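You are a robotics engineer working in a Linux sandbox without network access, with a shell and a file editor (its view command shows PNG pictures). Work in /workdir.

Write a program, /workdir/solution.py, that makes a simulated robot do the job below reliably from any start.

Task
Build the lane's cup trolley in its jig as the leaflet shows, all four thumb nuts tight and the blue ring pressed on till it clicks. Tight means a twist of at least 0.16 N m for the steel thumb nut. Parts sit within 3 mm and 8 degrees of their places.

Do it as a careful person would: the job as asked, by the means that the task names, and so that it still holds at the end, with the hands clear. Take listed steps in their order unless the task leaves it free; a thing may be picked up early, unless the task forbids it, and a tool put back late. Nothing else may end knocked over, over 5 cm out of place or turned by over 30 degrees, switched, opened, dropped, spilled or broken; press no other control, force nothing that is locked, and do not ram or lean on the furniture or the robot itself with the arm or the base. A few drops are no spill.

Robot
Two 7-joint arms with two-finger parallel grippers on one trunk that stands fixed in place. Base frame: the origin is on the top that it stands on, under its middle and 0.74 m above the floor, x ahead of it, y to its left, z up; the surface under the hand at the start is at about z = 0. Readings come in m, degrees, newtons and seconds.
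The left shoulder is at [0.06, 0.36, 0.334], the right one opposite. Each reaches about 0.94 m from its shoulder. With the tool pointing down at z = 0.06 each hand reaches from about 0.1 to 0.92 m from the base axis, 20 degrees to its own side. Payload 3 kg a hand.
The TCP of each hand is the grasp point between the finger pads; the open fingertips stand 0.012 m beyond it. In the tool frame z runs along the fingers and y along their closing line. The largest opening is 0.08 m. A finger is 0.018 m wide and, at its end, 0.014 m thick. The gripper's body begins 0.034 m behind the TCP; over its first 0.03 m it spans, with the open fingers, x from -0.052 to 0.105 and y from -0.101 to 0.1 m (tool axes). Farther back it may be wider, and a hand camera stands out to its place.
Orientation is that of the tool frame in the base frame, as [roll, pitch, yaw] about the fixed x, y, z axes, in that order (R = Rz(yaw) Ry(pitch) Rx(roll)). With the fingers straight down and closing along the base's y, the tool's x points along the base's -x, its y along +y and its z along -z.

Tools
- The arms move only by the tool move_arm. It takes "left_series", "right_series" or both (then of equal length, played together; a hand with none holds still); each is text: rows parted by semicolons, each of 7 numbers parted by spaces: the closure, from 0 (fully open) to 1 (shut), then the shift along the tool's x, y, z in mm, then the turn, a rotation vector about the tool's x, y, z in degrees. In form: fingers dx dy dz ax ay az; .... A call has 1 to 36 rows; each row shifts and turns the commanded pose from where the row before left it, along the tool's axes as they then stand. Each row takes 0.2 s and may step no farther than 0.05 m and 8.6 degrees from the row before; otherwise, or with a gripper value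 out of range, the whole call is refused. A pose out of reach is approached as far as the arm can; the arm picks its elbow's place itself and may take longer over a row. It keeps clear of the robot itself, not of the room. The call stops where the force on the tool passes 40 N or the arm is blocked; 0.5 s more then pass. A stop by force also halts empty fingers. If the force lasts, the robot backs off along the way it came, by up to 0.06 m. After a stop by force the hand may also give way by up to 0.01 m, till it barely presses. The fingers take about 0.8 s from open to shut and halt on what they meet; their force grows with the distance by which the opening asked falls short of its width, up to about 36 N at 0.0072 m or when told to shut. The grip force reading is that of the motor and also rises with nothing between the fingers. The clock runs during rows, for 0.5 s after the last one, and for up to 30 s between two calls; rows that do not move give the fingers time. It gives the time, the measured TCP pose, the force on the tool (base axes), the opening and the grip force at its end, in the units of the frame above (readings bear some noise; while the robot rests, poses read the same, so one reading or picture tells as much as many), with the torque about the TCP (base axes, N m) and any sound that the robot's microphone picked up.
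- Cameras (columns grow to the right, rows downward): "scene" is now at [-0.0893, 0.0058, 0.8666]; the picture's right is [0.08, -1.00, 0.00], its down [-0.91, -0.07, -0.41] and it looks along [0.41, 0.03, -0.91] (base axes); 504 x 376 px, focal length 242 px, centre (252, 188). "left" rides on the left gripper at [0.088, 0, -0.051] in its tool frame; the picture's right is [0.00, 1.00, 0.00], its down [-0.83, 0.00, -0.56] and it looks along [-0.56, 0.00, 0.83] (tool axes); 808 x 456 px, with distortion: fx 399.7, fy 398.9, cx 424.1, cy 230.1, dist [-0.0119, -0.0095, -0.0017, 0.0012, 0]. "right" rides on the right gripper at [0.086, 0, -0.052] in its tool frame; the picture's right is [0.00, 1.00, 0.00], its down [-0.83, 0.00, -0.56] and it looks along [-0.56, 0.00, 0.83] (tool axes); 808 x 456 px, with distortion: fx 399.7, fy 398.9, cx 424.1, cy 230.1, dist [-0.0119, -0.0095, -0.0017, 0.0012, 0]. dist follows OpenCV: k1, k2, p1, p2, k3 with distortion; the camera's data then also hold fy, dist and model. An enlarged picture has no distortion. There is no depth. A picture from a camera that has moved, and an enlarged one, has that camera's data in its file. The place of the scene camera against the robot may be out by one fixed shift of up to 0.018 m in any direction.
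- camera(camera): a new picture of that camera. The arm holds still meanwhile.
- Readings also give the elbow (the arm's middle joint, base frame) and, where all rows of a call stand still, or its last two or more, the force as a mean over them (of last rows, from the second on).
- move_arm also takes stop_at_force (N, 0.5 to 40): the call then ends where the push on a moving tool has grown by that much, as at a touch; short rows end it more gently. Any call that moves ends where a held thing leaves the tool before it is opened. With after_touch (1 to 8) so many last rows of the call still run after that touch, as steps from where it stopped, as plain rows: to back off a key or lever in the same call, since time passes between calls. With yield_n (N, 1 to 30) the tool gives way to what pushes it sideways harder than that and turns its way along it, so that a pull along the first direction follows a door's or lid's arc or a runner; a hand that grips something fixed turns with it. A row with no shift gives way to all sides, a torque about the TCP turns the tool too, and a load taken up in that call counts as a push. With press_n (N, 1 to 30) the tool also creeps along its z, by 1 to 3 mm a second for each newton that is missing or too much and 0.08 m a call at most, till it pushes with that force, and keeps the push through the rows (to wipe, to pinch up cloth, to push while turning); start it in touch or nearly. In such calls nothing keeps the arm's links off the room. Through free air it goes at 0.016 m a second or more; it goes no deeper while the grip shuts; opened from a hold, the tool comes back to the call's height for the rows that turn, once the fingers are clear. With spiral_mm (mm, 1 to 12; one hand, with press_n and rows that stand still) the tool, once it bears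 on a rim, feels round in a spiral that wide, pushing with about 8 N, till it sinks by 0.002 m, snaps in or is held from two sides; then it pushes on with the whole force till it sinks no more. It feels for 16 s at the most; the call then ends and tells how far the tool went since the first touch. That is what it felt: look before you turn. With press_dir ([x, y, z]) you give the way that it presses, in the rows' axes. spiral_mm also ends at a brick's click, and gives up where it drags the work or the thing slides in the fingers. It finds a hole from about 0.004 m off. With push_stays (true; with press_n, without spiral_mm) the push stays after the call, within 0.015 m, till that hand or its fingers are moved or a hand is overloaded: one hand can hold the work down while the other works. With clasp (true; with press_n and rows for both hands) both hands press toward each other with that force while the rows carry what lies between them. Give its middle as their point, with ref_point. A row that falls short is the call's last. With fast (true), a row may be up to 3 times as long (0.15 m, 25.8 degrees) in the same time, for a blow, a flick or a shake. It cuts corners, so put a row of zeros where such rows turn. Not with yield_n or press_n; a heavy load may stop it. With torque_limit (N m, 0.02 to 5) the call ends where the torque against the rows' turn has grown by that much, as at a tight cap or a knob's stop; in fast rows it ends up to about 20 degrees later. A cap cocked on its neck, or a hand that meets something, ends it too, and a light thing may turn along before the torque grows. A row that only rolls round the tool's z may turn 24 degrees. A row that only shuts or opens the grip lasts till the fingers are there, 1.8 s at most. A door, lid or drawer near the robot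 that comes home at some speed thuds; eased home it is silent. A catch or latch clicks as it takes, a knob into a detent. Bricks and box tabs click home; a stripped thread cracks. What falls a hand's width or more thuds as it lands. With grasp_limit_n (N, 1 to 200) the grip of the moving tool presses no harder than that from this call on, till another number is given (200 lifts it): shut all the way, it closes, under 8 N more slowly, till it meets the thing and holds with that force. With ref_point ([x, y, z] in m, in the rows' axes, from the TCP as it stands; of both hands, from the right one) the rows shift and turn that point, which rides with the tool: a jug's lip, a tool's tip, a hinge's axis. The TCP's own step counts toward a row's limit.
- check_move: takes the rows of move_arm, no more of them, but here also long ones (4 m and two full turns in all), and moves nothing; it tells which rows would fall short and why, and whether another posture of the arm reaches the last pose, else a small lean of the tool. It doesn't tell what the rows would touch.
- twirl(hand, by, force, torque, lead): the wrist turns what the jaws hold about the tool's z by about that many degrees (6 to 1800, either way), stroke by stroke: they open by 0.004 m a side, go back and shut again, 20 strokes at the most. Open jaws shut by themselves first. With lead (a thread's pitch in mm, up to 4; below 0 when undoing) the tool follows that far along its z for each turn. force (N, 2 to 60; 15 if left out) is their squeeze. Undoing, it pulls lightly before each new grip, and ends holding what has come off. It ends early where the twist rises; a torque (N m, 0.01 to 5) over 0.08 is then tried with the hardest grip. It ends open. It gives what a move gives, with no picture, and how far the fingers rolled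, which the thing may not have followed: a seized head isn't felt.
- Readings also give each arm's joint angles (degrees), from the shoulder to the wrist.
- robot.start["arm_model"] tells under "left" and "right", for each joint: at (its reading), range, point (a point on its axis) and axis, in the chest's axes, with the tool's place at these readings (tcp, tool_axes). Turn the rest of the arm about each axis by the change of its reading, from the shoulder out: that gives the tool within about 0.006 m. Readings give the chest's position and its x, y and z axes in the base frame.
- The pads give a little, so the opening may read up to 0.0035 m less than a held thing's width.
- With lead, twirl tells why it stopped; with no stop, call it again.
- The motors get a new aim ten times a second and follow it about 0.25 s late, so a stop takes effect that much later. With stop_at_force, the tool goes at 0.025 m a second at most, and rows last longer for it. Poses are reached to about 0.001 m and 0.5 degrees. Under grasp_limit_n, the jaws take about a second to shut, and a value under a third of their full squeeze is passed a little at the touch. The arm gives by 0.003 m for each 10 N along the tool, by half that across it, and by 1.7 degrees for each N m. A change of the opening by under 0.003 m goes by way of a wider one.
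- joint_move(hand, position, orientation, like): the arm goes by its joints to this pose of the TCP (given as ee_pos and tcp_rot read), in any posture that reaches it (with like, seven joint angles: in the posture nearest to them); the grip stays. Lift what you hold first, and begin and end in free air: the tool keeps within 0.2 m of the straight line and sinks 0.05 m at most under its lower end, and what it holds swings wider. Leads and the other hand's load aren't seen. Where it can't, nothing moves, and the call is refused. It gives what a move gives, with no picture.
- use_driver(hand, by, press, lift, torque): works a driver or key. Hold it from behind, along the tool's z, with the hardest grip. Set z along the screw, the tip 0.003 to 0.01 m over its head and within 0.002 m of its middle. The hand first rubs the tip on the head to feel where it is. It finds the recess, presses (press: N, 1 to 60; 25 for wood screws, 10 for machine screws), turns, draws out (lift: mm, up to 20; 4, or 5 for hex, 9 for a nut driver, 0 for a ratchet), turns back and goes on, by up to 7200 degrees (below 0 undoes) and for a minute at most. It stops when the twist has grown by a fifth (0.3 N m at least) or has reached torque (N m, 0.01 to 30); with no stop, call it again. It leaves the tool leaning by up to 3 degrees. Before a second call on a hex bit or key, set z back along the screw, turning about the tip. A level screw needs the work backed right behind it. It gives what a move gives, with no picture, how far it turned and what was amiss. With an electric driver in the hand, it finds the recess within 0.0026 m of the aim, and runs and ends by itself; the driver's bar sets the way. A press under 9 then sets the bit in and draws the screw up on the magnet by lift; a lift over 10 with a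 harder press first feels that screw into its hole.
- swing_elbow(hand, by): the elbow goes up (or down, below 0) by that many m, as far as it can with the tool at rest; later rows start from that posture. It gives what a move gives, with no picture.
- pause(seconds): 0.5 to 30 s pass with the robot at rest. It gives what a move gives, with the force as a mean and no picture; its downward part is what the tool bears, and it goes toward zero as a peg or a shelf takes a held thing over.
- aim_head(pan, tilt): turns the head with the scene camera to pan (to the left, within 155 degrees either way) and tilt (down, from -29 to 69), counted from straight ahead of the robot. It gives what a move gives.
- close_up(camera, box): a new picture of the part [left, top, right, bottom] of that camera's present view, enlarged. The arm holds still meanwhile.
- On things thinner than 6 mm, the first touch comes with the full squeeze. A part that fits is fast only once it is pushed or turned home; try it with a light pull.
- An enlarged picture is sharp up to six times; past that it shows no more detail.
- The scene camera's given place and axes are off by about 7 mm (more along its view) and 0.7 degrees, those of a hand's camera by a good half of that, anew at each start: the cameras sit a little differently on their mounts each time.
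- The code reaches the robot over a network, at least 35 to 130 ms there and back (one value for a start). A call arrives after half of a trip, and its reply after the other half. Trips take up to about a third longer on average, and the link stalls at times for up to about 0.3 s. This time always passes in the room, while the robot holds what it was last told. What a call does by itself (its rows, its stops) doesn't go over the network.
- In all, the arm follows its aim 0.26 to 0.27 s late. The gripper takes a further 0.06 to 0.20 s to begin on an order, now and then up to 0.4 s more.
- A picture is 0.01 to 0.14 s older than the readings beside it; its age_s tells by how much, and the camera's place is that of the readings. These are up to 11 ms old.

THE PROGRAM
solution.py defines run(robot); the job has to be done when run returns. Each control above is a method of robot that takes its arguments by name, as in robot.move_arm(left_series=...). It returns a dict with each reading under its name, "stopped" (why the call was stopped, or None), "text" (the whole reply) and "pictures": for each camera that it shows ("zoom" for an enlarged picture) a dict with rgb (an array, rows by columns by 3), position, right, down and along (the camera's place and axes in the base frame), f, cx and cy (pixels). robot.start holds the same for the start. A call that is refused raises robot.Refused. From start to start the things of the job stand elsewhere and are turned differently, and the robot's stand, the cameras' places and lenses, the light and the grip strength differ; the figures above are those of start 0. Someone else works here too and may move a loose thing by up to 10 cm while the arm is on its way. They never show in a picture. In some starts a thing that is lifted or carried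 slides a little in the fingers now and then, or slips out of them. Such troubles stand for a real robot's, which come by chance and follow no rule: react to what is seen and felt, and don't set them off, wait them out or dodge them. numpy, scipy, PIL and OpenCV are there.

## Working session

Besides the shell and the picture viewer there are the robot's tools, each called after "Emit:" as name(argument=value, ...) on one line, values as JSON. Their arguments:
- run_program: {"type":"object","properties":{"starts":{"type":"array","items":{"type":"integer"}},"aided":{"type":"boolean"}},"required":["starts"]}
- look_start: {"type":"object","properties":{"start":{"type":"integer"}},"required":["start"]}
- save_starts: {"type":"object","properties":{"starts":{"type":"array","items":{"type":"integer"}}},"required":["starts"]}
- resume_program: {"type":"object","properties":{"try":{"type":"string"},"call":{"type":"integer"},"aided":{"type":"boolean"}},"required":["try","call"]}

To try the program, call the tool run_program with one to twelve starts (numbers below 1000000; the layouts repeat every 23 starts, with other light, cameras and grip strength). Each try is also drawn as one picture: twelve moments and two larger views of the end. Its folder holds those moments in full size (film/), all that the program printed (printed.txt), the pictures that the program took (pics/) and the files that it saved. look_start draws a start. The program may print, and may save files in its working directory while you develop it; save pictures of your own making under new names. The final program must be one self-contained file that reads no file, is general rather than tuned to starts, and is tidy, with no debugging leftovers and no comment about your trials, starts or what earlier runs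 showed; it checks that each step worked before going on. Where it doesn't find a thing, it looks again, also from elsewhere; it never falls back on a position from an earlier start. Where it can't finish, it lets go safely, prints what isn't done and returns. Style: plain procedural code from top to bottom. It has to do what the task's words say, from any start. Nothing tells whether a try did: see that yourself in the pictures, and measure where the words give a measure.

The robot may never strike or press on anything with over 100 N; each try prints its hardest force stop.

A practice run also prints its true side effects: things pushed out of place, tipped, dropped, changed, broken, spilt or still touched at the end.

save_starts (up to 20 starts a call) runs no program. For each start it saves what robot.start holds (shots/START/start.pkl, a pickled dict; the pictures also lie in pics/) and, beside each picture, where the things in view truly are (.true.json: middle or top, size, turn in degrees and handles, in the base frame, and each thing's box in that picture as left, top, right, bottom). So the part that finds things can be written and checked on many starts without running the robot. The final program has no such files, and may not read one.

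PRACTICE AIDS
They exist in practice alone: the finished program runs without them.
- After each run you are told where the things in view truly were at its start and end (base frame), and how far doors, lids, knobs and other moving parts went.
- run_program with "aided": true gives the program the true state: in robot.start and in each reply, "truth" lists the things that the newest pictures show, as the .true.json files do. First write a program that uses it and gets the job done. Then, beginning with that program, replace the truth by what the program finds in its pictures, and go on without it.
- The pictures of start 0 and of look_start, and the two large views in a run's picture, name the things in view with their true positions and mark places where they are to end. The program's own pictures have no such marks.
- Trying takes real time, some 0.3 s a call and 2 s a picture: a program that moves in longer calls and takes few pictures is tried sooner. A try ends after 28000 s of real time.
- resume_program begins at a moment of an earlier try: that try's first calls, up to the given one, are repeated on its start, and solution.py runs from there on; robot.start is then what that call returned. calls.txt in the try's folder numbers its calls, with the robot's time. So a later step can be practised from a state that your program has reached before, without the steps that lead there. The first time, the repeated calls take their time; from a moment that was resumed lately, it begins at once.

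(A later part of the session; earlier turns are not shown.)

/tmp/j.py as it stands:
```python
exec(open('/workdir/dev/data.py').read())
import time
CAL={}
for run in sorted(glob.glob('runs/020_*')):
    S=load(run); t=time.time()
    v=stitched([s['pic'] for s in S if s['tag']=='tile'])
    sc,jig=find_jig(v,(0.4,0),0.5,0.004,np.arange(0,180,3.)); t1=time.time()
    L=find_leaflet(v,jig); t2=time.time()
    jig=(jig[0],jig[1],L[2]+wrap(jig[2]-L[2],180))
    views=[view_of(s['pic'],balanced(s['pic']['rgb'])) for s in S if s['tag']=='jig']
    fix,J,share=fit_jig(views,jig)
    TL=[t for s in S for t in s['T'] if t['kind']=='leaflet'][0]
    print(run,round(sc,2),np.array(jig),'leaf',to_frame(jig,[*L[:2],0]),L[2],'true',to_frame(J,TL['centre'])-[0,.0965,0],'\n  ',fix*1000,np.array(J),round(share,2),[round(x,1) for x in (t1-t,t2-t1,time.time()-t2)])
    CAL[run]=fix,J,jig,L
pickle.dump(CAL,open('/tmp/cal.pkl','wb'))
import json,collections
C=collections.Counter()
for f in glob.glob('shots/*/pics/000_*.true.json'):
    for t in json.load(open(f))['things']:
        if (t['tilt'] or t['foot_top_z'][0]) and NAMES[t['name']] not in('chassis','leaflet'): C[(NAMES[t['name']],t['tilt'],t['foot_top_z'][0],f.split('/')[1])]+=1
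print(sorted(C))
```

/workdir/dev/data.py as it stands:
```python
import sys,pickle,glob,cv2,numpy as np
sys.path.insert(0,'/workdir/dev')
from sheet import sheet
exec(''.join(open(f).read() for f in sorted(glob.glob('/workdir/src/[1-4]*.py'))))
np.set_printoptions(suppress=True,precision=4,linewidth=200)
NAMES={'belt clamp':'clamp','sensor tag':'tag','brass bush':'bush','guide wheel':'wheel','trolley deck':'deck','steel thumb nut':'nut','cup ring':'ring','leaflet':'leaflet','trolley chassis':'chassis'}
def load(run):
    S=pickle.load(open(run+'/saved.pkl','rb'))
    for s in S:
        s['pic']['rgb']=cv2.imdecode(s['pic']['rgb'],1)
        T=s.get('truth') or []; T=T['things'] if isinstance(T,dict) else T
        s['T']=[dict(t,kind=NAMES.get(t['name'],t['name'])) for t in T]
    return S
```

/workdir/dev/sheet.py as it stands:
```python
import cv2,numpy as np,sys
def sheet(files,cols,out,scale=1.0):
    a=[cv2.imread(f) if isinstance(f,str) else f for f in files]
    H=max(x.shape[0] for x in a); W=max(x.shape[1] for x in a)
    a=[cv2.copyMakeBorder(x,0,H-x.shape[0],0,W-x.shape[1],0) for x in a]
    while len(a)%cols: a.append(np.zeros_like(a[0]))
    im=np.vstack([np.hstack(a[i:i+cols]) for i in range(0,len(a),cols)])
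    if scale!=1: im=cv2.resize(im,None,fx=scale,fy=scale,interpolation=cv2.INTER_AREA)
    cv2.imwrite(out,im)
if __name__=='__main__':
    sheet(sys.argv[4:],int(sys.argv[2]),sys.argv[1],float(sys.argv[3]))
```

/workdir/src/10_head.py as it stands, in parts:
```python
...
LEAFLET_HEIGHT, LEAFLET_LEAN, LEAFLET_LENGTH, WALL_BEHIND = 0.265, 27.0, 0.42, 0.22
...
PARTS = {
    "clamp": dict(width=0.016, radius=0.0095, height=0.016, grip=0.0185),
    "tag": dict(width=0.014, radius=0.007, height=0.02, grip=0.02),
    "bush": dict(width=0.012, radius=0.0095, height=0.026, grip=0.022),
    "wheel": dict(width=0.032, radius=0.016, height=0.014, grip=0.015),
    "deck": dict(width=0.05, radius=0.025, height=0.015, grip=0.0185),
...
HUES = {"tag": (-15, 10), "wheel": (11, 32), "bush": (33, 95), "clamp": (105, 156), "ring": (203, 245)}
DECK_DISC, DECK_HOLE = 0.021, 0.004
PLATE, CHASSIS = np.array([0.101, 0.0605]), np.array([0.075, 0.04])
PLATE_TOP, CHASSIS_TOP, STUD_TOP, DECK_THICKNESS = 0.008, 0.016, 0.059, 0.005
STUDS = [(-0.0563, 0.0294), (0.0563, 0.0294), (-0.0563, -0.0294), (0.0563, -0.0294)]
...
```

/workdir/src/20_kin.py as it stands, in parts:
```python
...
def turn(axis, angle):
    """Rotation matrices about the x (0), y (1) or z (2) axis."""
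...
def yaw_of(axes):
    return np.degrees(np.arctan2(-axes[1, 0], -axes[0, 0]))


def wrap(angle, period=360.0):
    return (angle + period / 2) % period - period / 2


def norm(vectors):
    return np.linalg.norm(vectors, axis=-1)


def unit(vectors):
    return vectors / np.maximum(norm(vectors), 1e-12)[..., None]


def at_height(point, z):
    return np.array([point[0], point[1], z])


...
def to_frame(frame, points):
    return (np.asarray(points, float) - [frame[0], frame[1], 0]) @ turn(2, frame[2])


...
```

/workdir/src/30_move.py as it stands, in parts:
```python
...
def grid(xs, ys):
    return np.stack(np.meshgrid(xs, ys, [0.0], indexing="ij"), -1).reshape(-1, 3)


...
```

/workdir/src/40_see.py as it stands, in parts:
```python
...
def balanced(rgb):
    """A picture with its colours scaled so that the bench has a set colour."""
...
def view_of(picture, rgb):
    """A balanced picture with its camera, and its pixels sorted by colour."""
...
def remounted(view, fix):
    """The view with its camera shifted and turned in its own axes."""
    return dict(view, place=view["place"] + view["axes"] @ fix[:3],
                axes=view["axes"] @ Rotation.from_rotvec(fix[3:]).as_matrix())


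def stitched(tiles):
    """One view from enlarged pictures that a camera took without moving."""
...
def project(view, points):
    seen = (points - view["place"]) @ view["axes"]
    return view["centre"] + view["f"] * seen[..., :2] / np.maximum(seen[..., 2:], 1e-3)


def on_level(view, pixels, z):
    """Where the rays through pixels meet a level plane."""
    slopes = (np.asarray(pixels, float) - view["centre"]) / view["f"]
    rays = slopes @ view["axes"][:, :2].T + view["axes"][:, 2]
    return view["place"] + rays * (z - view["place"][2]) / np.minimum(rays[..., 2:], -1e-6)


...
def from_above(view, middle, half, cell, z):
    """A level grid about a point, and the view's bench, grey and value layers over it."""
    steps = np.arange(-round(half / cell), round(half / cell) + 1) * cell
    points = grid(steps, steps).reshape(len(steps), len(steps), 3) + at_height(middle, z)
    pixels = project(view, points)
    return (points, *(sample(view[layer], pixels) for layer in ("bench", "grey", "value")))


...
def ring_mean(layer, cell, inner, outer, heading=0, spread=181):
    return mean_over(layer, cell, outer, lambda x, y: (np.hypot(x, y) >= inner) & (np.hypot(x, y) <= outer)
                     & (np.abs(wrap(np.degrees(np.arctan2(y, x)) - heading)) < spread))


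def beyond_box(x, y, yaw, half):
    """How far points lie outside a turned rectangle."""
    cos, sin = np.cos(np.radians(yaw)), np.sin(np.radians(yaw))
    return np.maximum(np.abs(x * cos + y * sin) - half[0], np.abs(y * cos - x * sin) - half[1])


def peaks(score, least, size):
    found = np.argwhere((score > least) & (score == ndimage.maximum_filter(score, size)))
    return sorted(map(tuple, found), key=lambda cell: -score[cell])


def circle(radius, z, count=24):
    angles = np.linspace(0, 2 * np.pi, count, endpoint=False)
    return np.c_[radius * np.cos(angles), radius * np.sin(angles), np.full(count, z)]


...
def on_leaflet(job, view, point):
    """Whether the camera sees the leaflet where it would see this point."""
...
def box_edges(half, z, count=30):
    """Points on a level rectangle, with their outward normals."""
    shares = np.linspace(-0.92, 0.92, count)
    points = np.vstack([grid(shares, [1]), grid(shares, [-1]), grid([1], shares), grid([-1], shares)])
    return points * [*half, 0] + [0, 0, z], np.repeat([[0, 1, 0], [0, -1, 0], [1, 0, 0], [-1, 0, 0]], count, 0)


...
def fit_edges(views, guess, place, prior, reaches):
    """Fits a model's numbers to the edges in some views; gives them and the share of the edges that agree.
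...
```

```bash
cd /workdir
cat > src/45_parts.py <<'E'
# ---------------------------------------------------------------- the loose parts

def outline_of(kind):
    """Points whose hull is the part, in its own axes."""
    part = PARTS[kind]
    if kind == "clamp":
        return np.vstack([grid([-0.026, 0.026], [-0.008, 0.008]) + [0, 0, z] for z in (0, part["height"])])
    if kind == "bush":
        return np.vstack([circle(part["radius"], 0), circle(part["radius"], 0.005), circle(0.006, part["height"])])
    return np.vstack([circle(part["width"] / 2, 0), circle(part["width"] / 2, part["height"])])


def fit_outline(view, contour, points, guess, pose):
    """Fits the numbers of pose(numbers) = (foot, axes) so that the points' hull matches a contour.

    Gives the numbers and the mismatch in metres.
    """
    directions = circle(1, 0)[:, :2].T
    seen = (contour @ directions).max(0)
    pixel = norm(pose(guess)[0] - view["place"]) / view["f"]

    def misses(numbers):
        foot, axes = pose(numbers)
        miss = (project(view, foot + points @ axes.T) @ directions).max(0) - seen
        return miss - np.clip(miss.mean(), -1, 1.5)

    numbers = least_squares(misses, guess, x_scale=1e-3, loss="soft_l1", max_nfev=25).x
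    return numbers, np.sqrt(np.mean(misses(numbers) ** 2)) * pixel


def standing(numbers):
    return at_height(numbers, 0), turn(2, np.degrees(numbers[2]) if len(numbers) > 2 else 0)


def blobs(view, kind):
    """Contours of the patches that have this part's colour and about its size."""
    mask = cv2.morphologyEx(view["colours"][kind].astype(np.uint8), cv2.MORPH_OPEN, np.ones((3, 3)))
    mask = cv2.morphologyEx(mask, cv2.MORPH_CLOSE, np.ones((5, 5)))
    least = 0.3 * np.prod(np.sort(np.ptp(outline_of(kind), axis=0))[:2])
    for contour in cv2.findContours(mask, cv2.RETR_EXTERNAL, cv2.CHAIN_APPROX_NONE)[0]:
        contour = contour[:, 0].astype(np.float32)
        depth = (on_level(view, contour.mean(0), 0.01) - view["place"]) @ view["axes"][:, 2]
        if depth < 1.5 and least < cv2.contourArea(cv2.convexHull(contour)) * (depth / view["f"]) ** 2 < 0.006:
            yield contour


def find_coloured(view, kind):
    for contour in blobs(view, kind):
        flat = on_level(view, contour, PARTS[kind]["height"] / 2)[:, :2]
        guess = flat.mean(0)
        if kind == "clamp":
            long_way = np.linalg.svd(flat - guess, full_matrices=False)[2][0]
            guess = np.r_[guess, np.arctan2(long_way[1], long_way[0])]
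        numbers, miss = fit_outline(view, contour, outline_of(kind), guess, standing)
        foot, axes = standing(numbers)
        yield dict(kind=kind, foot=foot, axes=axes, miss=miss)


def find_nuts(view, middle, half, cell):
    """Grey discs with a dark hole in the middle and bench around them."""
    points, bench, grey, value = from_above(view, middle, half, cell, PARTS["nut"]["height"])
    headings = range(0, 360, 60)
    face = np.min([ring_mean(grey, cell, 0.0045, 0.009, heading, 31) for heading in headings], 0)
    rim = np.mean([ring_mean(value, cell, 0.0035, 0.0055, heading, 31) for heading in headings], 0)
    hole = 1 - ring_mean(value, cell, 0, 0.0026) / np.maximum(rim, 0.02)
    around = ring_mean(bench, cell, 0.0135, 0.018)
    score = np.where((face > 0.5) & (around > 0.4) & (hole > 0.08), hole + face + around, 0)
    for i, j in peaks(score, 0.1, round(0.02 / cell)):
        near = slice(max(i - 3, 0), i + 4), slice(max(j - 3, 0), j + 4)
        weights = np.maximum(hole[near] - 0.7 * hole[near].max(), 0)[..., None]
        foot = at_height((points[near] * weights).sum((0, 1)) / weights.sum(), 0)
        yield dict(kind="nut", foot=foot, axes=np.eye(3), miss=0.0, score=(hole[i, j], face[i, j], around[i, j]))


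def find_decks(view, middle, half):
    """Black discs in the middle of a light oblong."""
    cell = 0.002
    points, _, grey, value = from_above(view, middle, half, cell, 0.018)
    sheet = np.min([ring_mean(value * grey, cell, 0.028, 0.036, heading, 31) for heading in range(0, 360, 60)], 0)
    score = (1 - ring_mean(value, cell, 0, 0.019) / np.maximum(sheet, 0.02)) * (ring_mean(grey, cell, 0, 0.036) > 0.8)
    for at in peaks(score, 0.25, 25):
        points_near, _, grey, value = from_above(view, points[at], 0.09, cell, 0.01)
        light = grey * (value > 0.6 * sheet[at])
        x, y = np.moveaxis(points_near[..., :2] - points[at][:2], -1, 0)
        beyond = [beyond_box(x, y, yaw, CHASSIS) for yaw in range(180)]
        match = [light[np.abs(far + 0.006) < 0.006].mean() - light[np.abs(far - 0.006) < 0.006].mean() for far in beyond]
        if max(match) > 0.3:
            yield dict(kind="deck", foot=at_height(points[at], 0.004), axes=turn(2, np.argmax(match)), miss=0.0)


def fit_deck(views, foot, axes, prior):
    """The deck's foot and axes from its edges, its holes and its black disc, with the share of them that agree."""
    rim, outward = box_edges(CHASSIS, DECK_THICKNESS)
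    rounds = [circle(DECK_DISC, PARTS["deck"]["height"], 48)]
    rounds += [circle(DECK_HOLE, DECK_THICKNESS, 12) + [*stud, 0] for stud in STUDS]
    points = np.vstack([rim] + rounds)
    normals = np.vstack([outward] + [unit(round_ - round_.mean(0)) for round_ in rounds])
    signs = np.repeat([0, 1, 0], [len(rim), 48, 48])

    def pose(numbers):
        return foot + numbers[:3], Rotation.from_rotvec(numbers[3:]).as_matrix() @ axes

    def place(numbers, view):
        origin, turned = pose(numbers)
        near = (((view["place"] - origin) @ turned - points) * normals).sum(1) > 0
        lowered = points - np.outer(near & (np.arange(len(points)) < len(rim)), [0, 0, DECK_THICKNESS])
        placed = origin + lowered @ turned.T
        return view, placed, normals @ turned.T, signs, project(view, placed)[:, 1] < view["clear rows"]

    numbers, share = fit_edges(views, np.zeros(6), place, prior, (16, 12, 8, 5, 3, 2, 2))
    return *pose(numbers), share


def hidden_by_work(job, view, thing):
    """Whether what looks like a loose part is a part of the work, the robot or a drawing in the leaflet."""
    top = thing["foot"] + [0, 0, 0.012]
    level = 0.03 if thing["kind"] in ("clamp", "tag", "bush", "wheel") else 0.056
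    x, y, _ = to_frame(job["jig"]["scene"], on_level(view, project(view, top), level))
    on_plate = (np.abs(to_frame(job["jig"]["scene"], top)[:2]) < PLATE).all()
    by_arm = min(norm((top - shoulder)[:2]) for shoulder in job["shoulder"].values()) < 0.11
    return (on_plate or beyond_box(x, y, 0, CHASSIS) < 0.003 or by_arm or on_leaflet(job, view, top)
            or to_frame(job["leaflet"], top)[1] > WALL_BEHIND)


def find_things(job, view, middle, half, cell):
    """The loose parts that a view shows about a point."""
    decks = [deck for deck in find_decks(view, middle, half) if not hidden_by_work(job, view, deck)][:1]
    nuts = [nut for nut in find_nuts(view, middle, half, cell) if all(
        beyond_box(*(nut["foot"] - deck["foot"])[:2], yaw_of(-deck["axes"]), CHASSIS) > 0.004 for deck in decks)]
    others = nuts + [thing for kind in HUES for thing in find_coloured(view, kind)]
    return decks + [thing for thing in others
                    if np.abs(thing["foot"] - middle)[:2].max() < half and not hidden_by_work(job, view, thing)]


E
cat > /tmp/p.py <<'E'
exec(open('/workdir/dev/data.py').read())
import time,collections
CAL=pickle.load(open('/tmp/cal.pkl','rb'))
for run in sorted(glob.glob('runs/020_*')):
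    S=load(run); fix,J,jig,L=CAL[run]
    job=dict(jig=dict(scene=jig),leaflet=L,shoulder={'right':np.array([.06,-.36,.334]),'left':np.array([.06,.36,.334])})
    v=stitched([s['pic'] for s in S if s['tag']=='tile']); t=time.time()
    th=find_things(job,v,np.array([0.4,0,0]),0.56,0.001)
    TT={tuple(t['centre']):t for s in S for t in s['T']}.values()
    def err(x,sh=0):
        c=[t for t in TT if t['kind']==x['kind']]; t=min(c,key=lambda t:norm((t['centre']-x['foot'])[:2]))
        return (x['foot']+sh-t['centre'])[:2]*1000,t
    sh=np.array([J[0]-jig[0],J[1]-jig[1],0])
    print(run,round(time.time()-t,1),dict(collections.Counter(x['kind'] for x in th)),'max err',max(norm(err(x,sh)[0]) for x in th).round(1),'miss',round(max(x['miss'] for x in th)*1000,1),[np.round(x['score'],2).tolist() for x in th if 'score' in x])
    job['jig']['scene']=J; job['leaflet']=(L[0]+sh[0],L[1]+sh[1],L[2])
    for s in S:
        if not s['tag'].startswith('hover'): continue
        v=remounted(view_of(s['pic'],balanced(s['pic']['rgb'])),fix); v['clear rows']=320
        p=np.array(s['now'][s['cam']+'_ee_pos']); t=time.time()
        th=find_things(job,v,p,0.15,0.0005); k=s['tag'][6:]
        c=[x for x in th if x['kind']==k]
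        if not c: print('   MISSED',k); continue
        x=min(c,key=lambda x:norm(x['foot']-p)); e,T=err(x); o=''
        if k=='deck':
            f,a,share=fit_deck([v],x['foot'],x['axes'],np.array([10,10,30,3,3,1]))
            o=f"fit {(f+a[:,2]*.0075-T['centre'])*1000} yaw {wrap(yaw_of(-a)-T['yaw'],180):.2f} tilt {np.degrees(np.arccos(a[2,2])):.1f}/{T['tilt']} share {share:.2f}"
        if k=='clamp': o='yaw %.1f'%wrap(yaw_of(-x['axes'])-T['yaw'],180)
        print('  ',k,e.round(1),round(x['miss']*1000,2),np.round(x.get('score',[]),2),o,'| bad',[(y['kind'],round(norm(err(y)[0])),round(y['miss']*1000,1)) for y in th if norm(err(y)[0])>3],round(time.time()-t,1))
E
python3 /tmp/p.py
```

```text
runs/020_start1 2.6 {'deck': 1, 'nut': 9, 'tag': 1, 'wheel': 4, 'bush': 4, 'clamp': 1, 'ring': 1} max err 260.1 miss 1.2 [[0.4000000059604645, 1.0, 1.0], [0.3499999940395355, 1.0, 1.0], [0.1599999964237213, 0.9700000286102295, 1.0], [0.10999999940395355, 0.949999988079071, 1.0], [0.33000001311302185, 0.7900000214576721, 0.6299999952316284], [0.15000000596046448, 0.9399999976158142, 0.4300000071525574], [0.1899999976158142, 0.8899999856948853, 0.4000000059604645], [0.23999999463558197, 0.6499999761581421, 0.4099999964237213], [0.1599999964237213, 0.6600000262260437, 0.4000000059604645]]
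   clamp [-0.9 -0.3] 0.53 [] yaw -1.1 | bad [('nut', 99, 0.0)] 0.6
   bush [ 0.1 -0.9] 0.28 []  | bad [] 0.6
   deck [-1.8 -2.3] 0.0 [] fit [-0.2405 -1.4357  2.2045] yaw 0.28 tilt 7.2/7 share 0.89 | bad [('nut', 3, 0.0), ('nut', 104, 0.0), ('nut', 99, 0.0)] 0.8
   nut [-21.3 100.6] 0.0 [0.18 0.73 0.41]  | bad [('nut', 134, 0.0), ('nut', 103, 0.0), ('nut', 200, 0.0), ('bush', 3, np.float64(0.4))] 0.7
   nut [2.3 1. ] 0.0 [0.1  1.   0.93]  | bad [('nut', 101, 0.0), ('nut', 99, 0.0)] 0.5
   ring [1.6 0.6] 6.59 []  | bad [] 0.6
runs/020_start15 2.3 {'deck': 1, 'nut': 11, 'tag': 1, 'wheel': 4, 'bush': 3, 'clamp': 1, 'ring': 1} max err 505.3 miss 1.1 [[0.800000011920929, 1.0, 1.0], [0.4699999988079071, 1.0, 1.0], [0.41999998688697815, 1.0, 0.9700000286102295], [0.33000001311302185, 1.0, 1.0], [0.44999998807907104, 0.5, 0.9700000286102295], [0.27000001072883606, 0.8600000143051147, 0.6399999856948853], [0.15000000596046448, 0.8399999737739563, 0.41999998688697815], [0.17000000178813934, 0.7799999713897705, 0.4000000059604645], [0.3100000023841858, 0.6200000047683716, 0.4000000059604645], [0.10999999940395355, 0.7300000190734863, 0.4000000059604645], [0.10000000149011612, 0.5299999713897705, 0.44999998807907104]]
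   clamp [-0.4  0.9] 0.28 [] yaw 0.7 | bad [] 0.5
   tag [0.1 1. ] 0.17 []  | bad [('nut', 176, 0.0), ('nut', 279, 0.0)] 0.5
   bush [-1.2 -0.9] 0.31 []  | bad [('deck', 10, 0.0), ('nut', 4, 0.0), ('nut', 105, 0.0)] 0.6
   wheel [-0.3 -0.6] 0.34 []  | bad [] 0.5
   deck [-4.2 -1.8] 0.0 [] fit [-1.9069 -0.8611  1.0789] yaw -0.14 tilt 0.1/0 share 0.79 | bad [('deck', 5, 0.0), ('nut', 331, 0.0), ('nut', 330, 0.0), ('nut', 278, 0.0)] 1.0
   nut [-0.9 -0.3] 0.0 [0.85 1.   1.  ]  | bad [('nut', 103, 0.0), ('nut', 70, 0.0), ('ring', 3, np.float64(1.4))] 0.8
   nut [ 3.1 -6. ] 0.0 [0.08 0.59 0.91]  | bad [('nut', 7, 0.0), ('nut', 72, 0.0)] 0.8
   ring [-1.9 -0.4] 4.39 []  | bad [('nut', 104, 0.0), ('nut', 165, 0.0)] 0.7
runs/020_start3 2.1 {'deck': 1, 'nut': 7, 'tag': 1, 'wheel': 4, 'bush': 4, 'clamp': 1, 'ring': 1} max err 220.9 miss 1.3 [[0.44999998807907104, 1.0, 1.0], [0.4000000059604645, 1.0, 1.0], [0.4099999964237213, 1.0, 0.9800000190734863], [0.3799999952316284, 1.0, 1.0], [0.09000000357627869, 0.8700000047683716, 0.4000000059604645], [0.2199999988079071, 0.5899999737739563, 0.4000000059604645], [0.20000000298023224, 0.6000000238418579, 0.4099999964237213]]
   clamp [-0.1  0.8] 0.68 [] yaw 0.5 | bad [('wheel', 3, np.float64(0.8))] 0.6
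   tag [-0.6  0.7] 0.31 []  | bad [] 0.6
   wheel [0.4 0.4] 0.52 []  | bad [] 0.6
   deck [-4.2 -0.3] 0.0 [] fit [0.3374 1.3213 2.8905] yaw -0.40 tilt 1.6/1 share 0.87 | bad [('deck', 4, 0.0), ('nut', 181, 0.0), ('nut', 4, 0.0)] 0.8
   nut [ 5.2 -2.7] 0.0 [0.09 0.61 0.85]  | bad [('nut', 6, 0.0)] 0.5
   nut [-4.1  5.2] 0.0 [0.09 0.6  0.83]  | bad [('nut', 7, 0.0)] 0.6
   ring [0.1 0.5] 1.28 []  | bad [('nut', 179, 0.0)] 0.6
runs/020_start4 2.1 {'deck': 1, 'nut': 10, 'tag': 1, 'wheel': 4, 'bush': 4, 'clamp': 1, 'ring': 1} max err 181.2 miss 1.5 [[0.5299999713897705, 1.0, 0.9399999976158142], [0.41999998688697815, 1.0, 1.0], [0.30000001192092896, 1.0, 1.0], [0.23000000417232513, 1.0, 1.0], [0.25999999046325684, 0.9300000071525574, 0.6200000047683716], [0.20000000298023224, 0.8899999856948853, 0.4000000059604645], [0.2199999988079071, 0.7699999809265137, 0.4000000059604645], [0.1899999976158142, 0.75, 0.4099999964237213], [0.25999999046325684, 0.550000011920929, 0.4000000059604645], [0.20999999344348907, 0.5099999904632568, 0.4000000059604645]]
   clamp [0.7 0.3] 1.08 [] yaw -0.2 | bad [('nut', 15, 0.0)] 0.6
   tag [0.7 0.9] 0.27 []  | bad [('wheel', 4, np.float64(0.6))] 0.6
   bush [-1.2 -0.3] 0.42 []  | bad [('nut', 29, 0.0), ('nut', 79, 0.0), ('nut', 124, 0.0)] 0.6
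   wheel [1.1 0.2] 0.46 []  | bad [('clamp', 6, np.float64(5.1))] 0.7
   nut [ 0.7 -0.9] 0.0 [0.14 1.   1.  ]  | bad [('nut', 111, 0.0), ('nut', 72, 0.0), ('bush', 11, np.float64(13.6))] 0.6
   ring [-0.6  0.6] 1.24 []  | bad [('nut', 107, 0.0), ('nut', 220, 0.0)] 0.7
```

```bash
cd /workdir; ls; ls src dev; cat src/10_head.py
```

```text
dev
log.txt
pics
runs
shots
solution.py
src
start0
dev:
aided1.py
base.py
data.py
exp.py
geo.py
kin.py
run_a.py
run_b.py
run_c.py
run_d.py
sheet.py
show.py

src:
10_head.py
20_kin.py
30_move.py
40_see.py
45_parts.py
"""Builds the cup trolley in its jig, in the order of the leaflet.

Lengths are in metres and angles in degrees. The jig's frame has x along the
chassis and y from the tag's socket toward the leaflet. A hand's yaw is the
compass direction in which its camera looks when the fingers point down.
"""
import cv2
import numpy as np
from scipy import ndimage
from scipy.optimize import least_squares
from scipy.spatial.transform import Rotation

# The arms.
SIDE = {"right": 1, "left": -1}
OTHER = {"right": "left", "left": "right"}
UPPER_ARM, FOREARM, KNEE, WRIST, FLANGE = 0.316, 0.384, 0.0825, 0.088, 0.207
PARK = np.array([38.0, -58.0, 0.0, 116.0, 0.0, 122.0, 0.0])
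OPENING, FINGERTIP = 0.08, 0.012
HOVER = 0.125

# Balls that cover a right arm: link, x, y, z, radius.
BALLS = np.array([
    [0, 0, 0, -0.29, 0.085], [0, 0, 0, -0.2, 0.068], [0, 0, 0, -0.12, 0.066],
    [0, 0, 0.07, 0, 0.062], [0, 0, -0.07, 0, 0.062], [0, 0, 0, 0, 0.062],
    [1, 0, 0, 0.11, 0.068], [1, 0, 0, 0.19, 0.06], [1, 0.01, 0, 0.27, 0.062],
    [1, KNEE, 0.055, UPPER_ARM, 0.058], [1, KNEE, -0.055, UPPER_ARM, 0.058],
    [2, 0, 0, -0.32, 0.066], [2, 0, 0, -0.24, 0.06], [2, 0, 0.04, -0.18, 0.052],
    [2, 0, 0.085, -0.09, 0.036], [2, 0, 0.08, 0, 0.05], [2, 0, 0.01, 0, 0.052],
    [3, 0, 0, -0.035, 0.05], [3, 0, 0, 0.03, 0.05], [3, 0, 0, 0.09, 0.048],
    [4, 0, 0.072, -0.067, 0.034], [4, 0, 0.036, -0.067, 0.034], [4, 0, 0, -0.067, 0.034],
    [4, 0, -0.036, -0.067, 0.034], [4, 0, -0.072, -0.067, 0.034],
    [4, -0.036, 0, -0.075, 0.02], [4, 0.045, 0, -0.08, 0.024], [4, 0.086, 0, -0.06, 0.028],
    [4, 0, 0, -0.015, 0.022]])
MAST = np.array([[0, 0, 0.02, 0.055], [0.045, 0, 0.08, 0.032], [0, 0, 0.08, 0.035], [-0.05, 0, 0.08, 0.035]]
                + [[-0.16 * s, 0, 0.09 + 0.74 * s, 0.024] for s in np.linspace(0, 1, 25)]
                + [[-0.13, 0, 0.86, 0.08]])

# The leaflet's stand and the wall behind it, from the foot of the leaflet.
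LEAFLET_HEIGHT, LEAFLET_LEAN, LEAFLET_LENGTH, WALL_BEHIND = 0.265, 27.0, 0.42, 0.22



# The parts: width where they are gripped, radius and height, and the TCP's height over their foot.
PARTS = {
    "clamp": dict(width=0.016, radius=0.0095, height=0.016, grip=0.0185),
    "tag": dict(width=0.014, radius=0.007, height=0.02, grip=0.02),
    "bush": dict(width=0.012, radius=0.0095, height=0.026, grip=0.022),
    "wheel": dict(width=0.032, radius=0.016, height=0.014, grip=0.015),
    "deck": dict(width=0.05, radius=0.025, height=0.015, grip=0.0185),
    "nut": dict(width=0.022, radius=0.0115, height=0.014, grip=0.0145),
    "ring": dict(width=0.06, radius=0.031, height=0.022, grip=0.019),
}
BENCH = np.array([0.45, 0.62, 0.61])
HUES = {"tag": (-15, 10), "wheel": (11, 32), "bush": (33, 95), "clamp": (105, 156), "ring": (203, 245)}
DECK_DISC, DECK_HOLE = 0.021, 0.004
PLATE, CHASSIS = np.array([0.101, 0.0605]), np.array([0.075, 0.04])
PLATE_TOP, CHASSIS_TOP, STUD_TOP, DECK_THICKNESS = 0.008, 0.016, 0.059, 0.005
STUDS = [(-0.0563, 0.0294), (0.0563, 0.0294), (-0.0563, -0.0294), (0.0563, -0.0294)]

# The leaflet's steps: part, its place in the jig, and its foot's height at the first touch and when seated.
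STEPS = ([("clamp", (0, 0.01), 0.028, 0.016), ("tag", (0, -0.025), 0.022, 0.016)]
         + [("bush", stud, STUD_TOP, 0.016) for stud in STUDS]
         + [("wheel", stud, 0.042, 0.021) for stud in STUDS]
         + [("deck", (0, 0), STUD_TOP, 0.042)]
         + [("nut", stud, STUD_TOP, 0.053) for stud in STUDS]
         + [("ring", (0, 0), 0.057, 0.047)])
```

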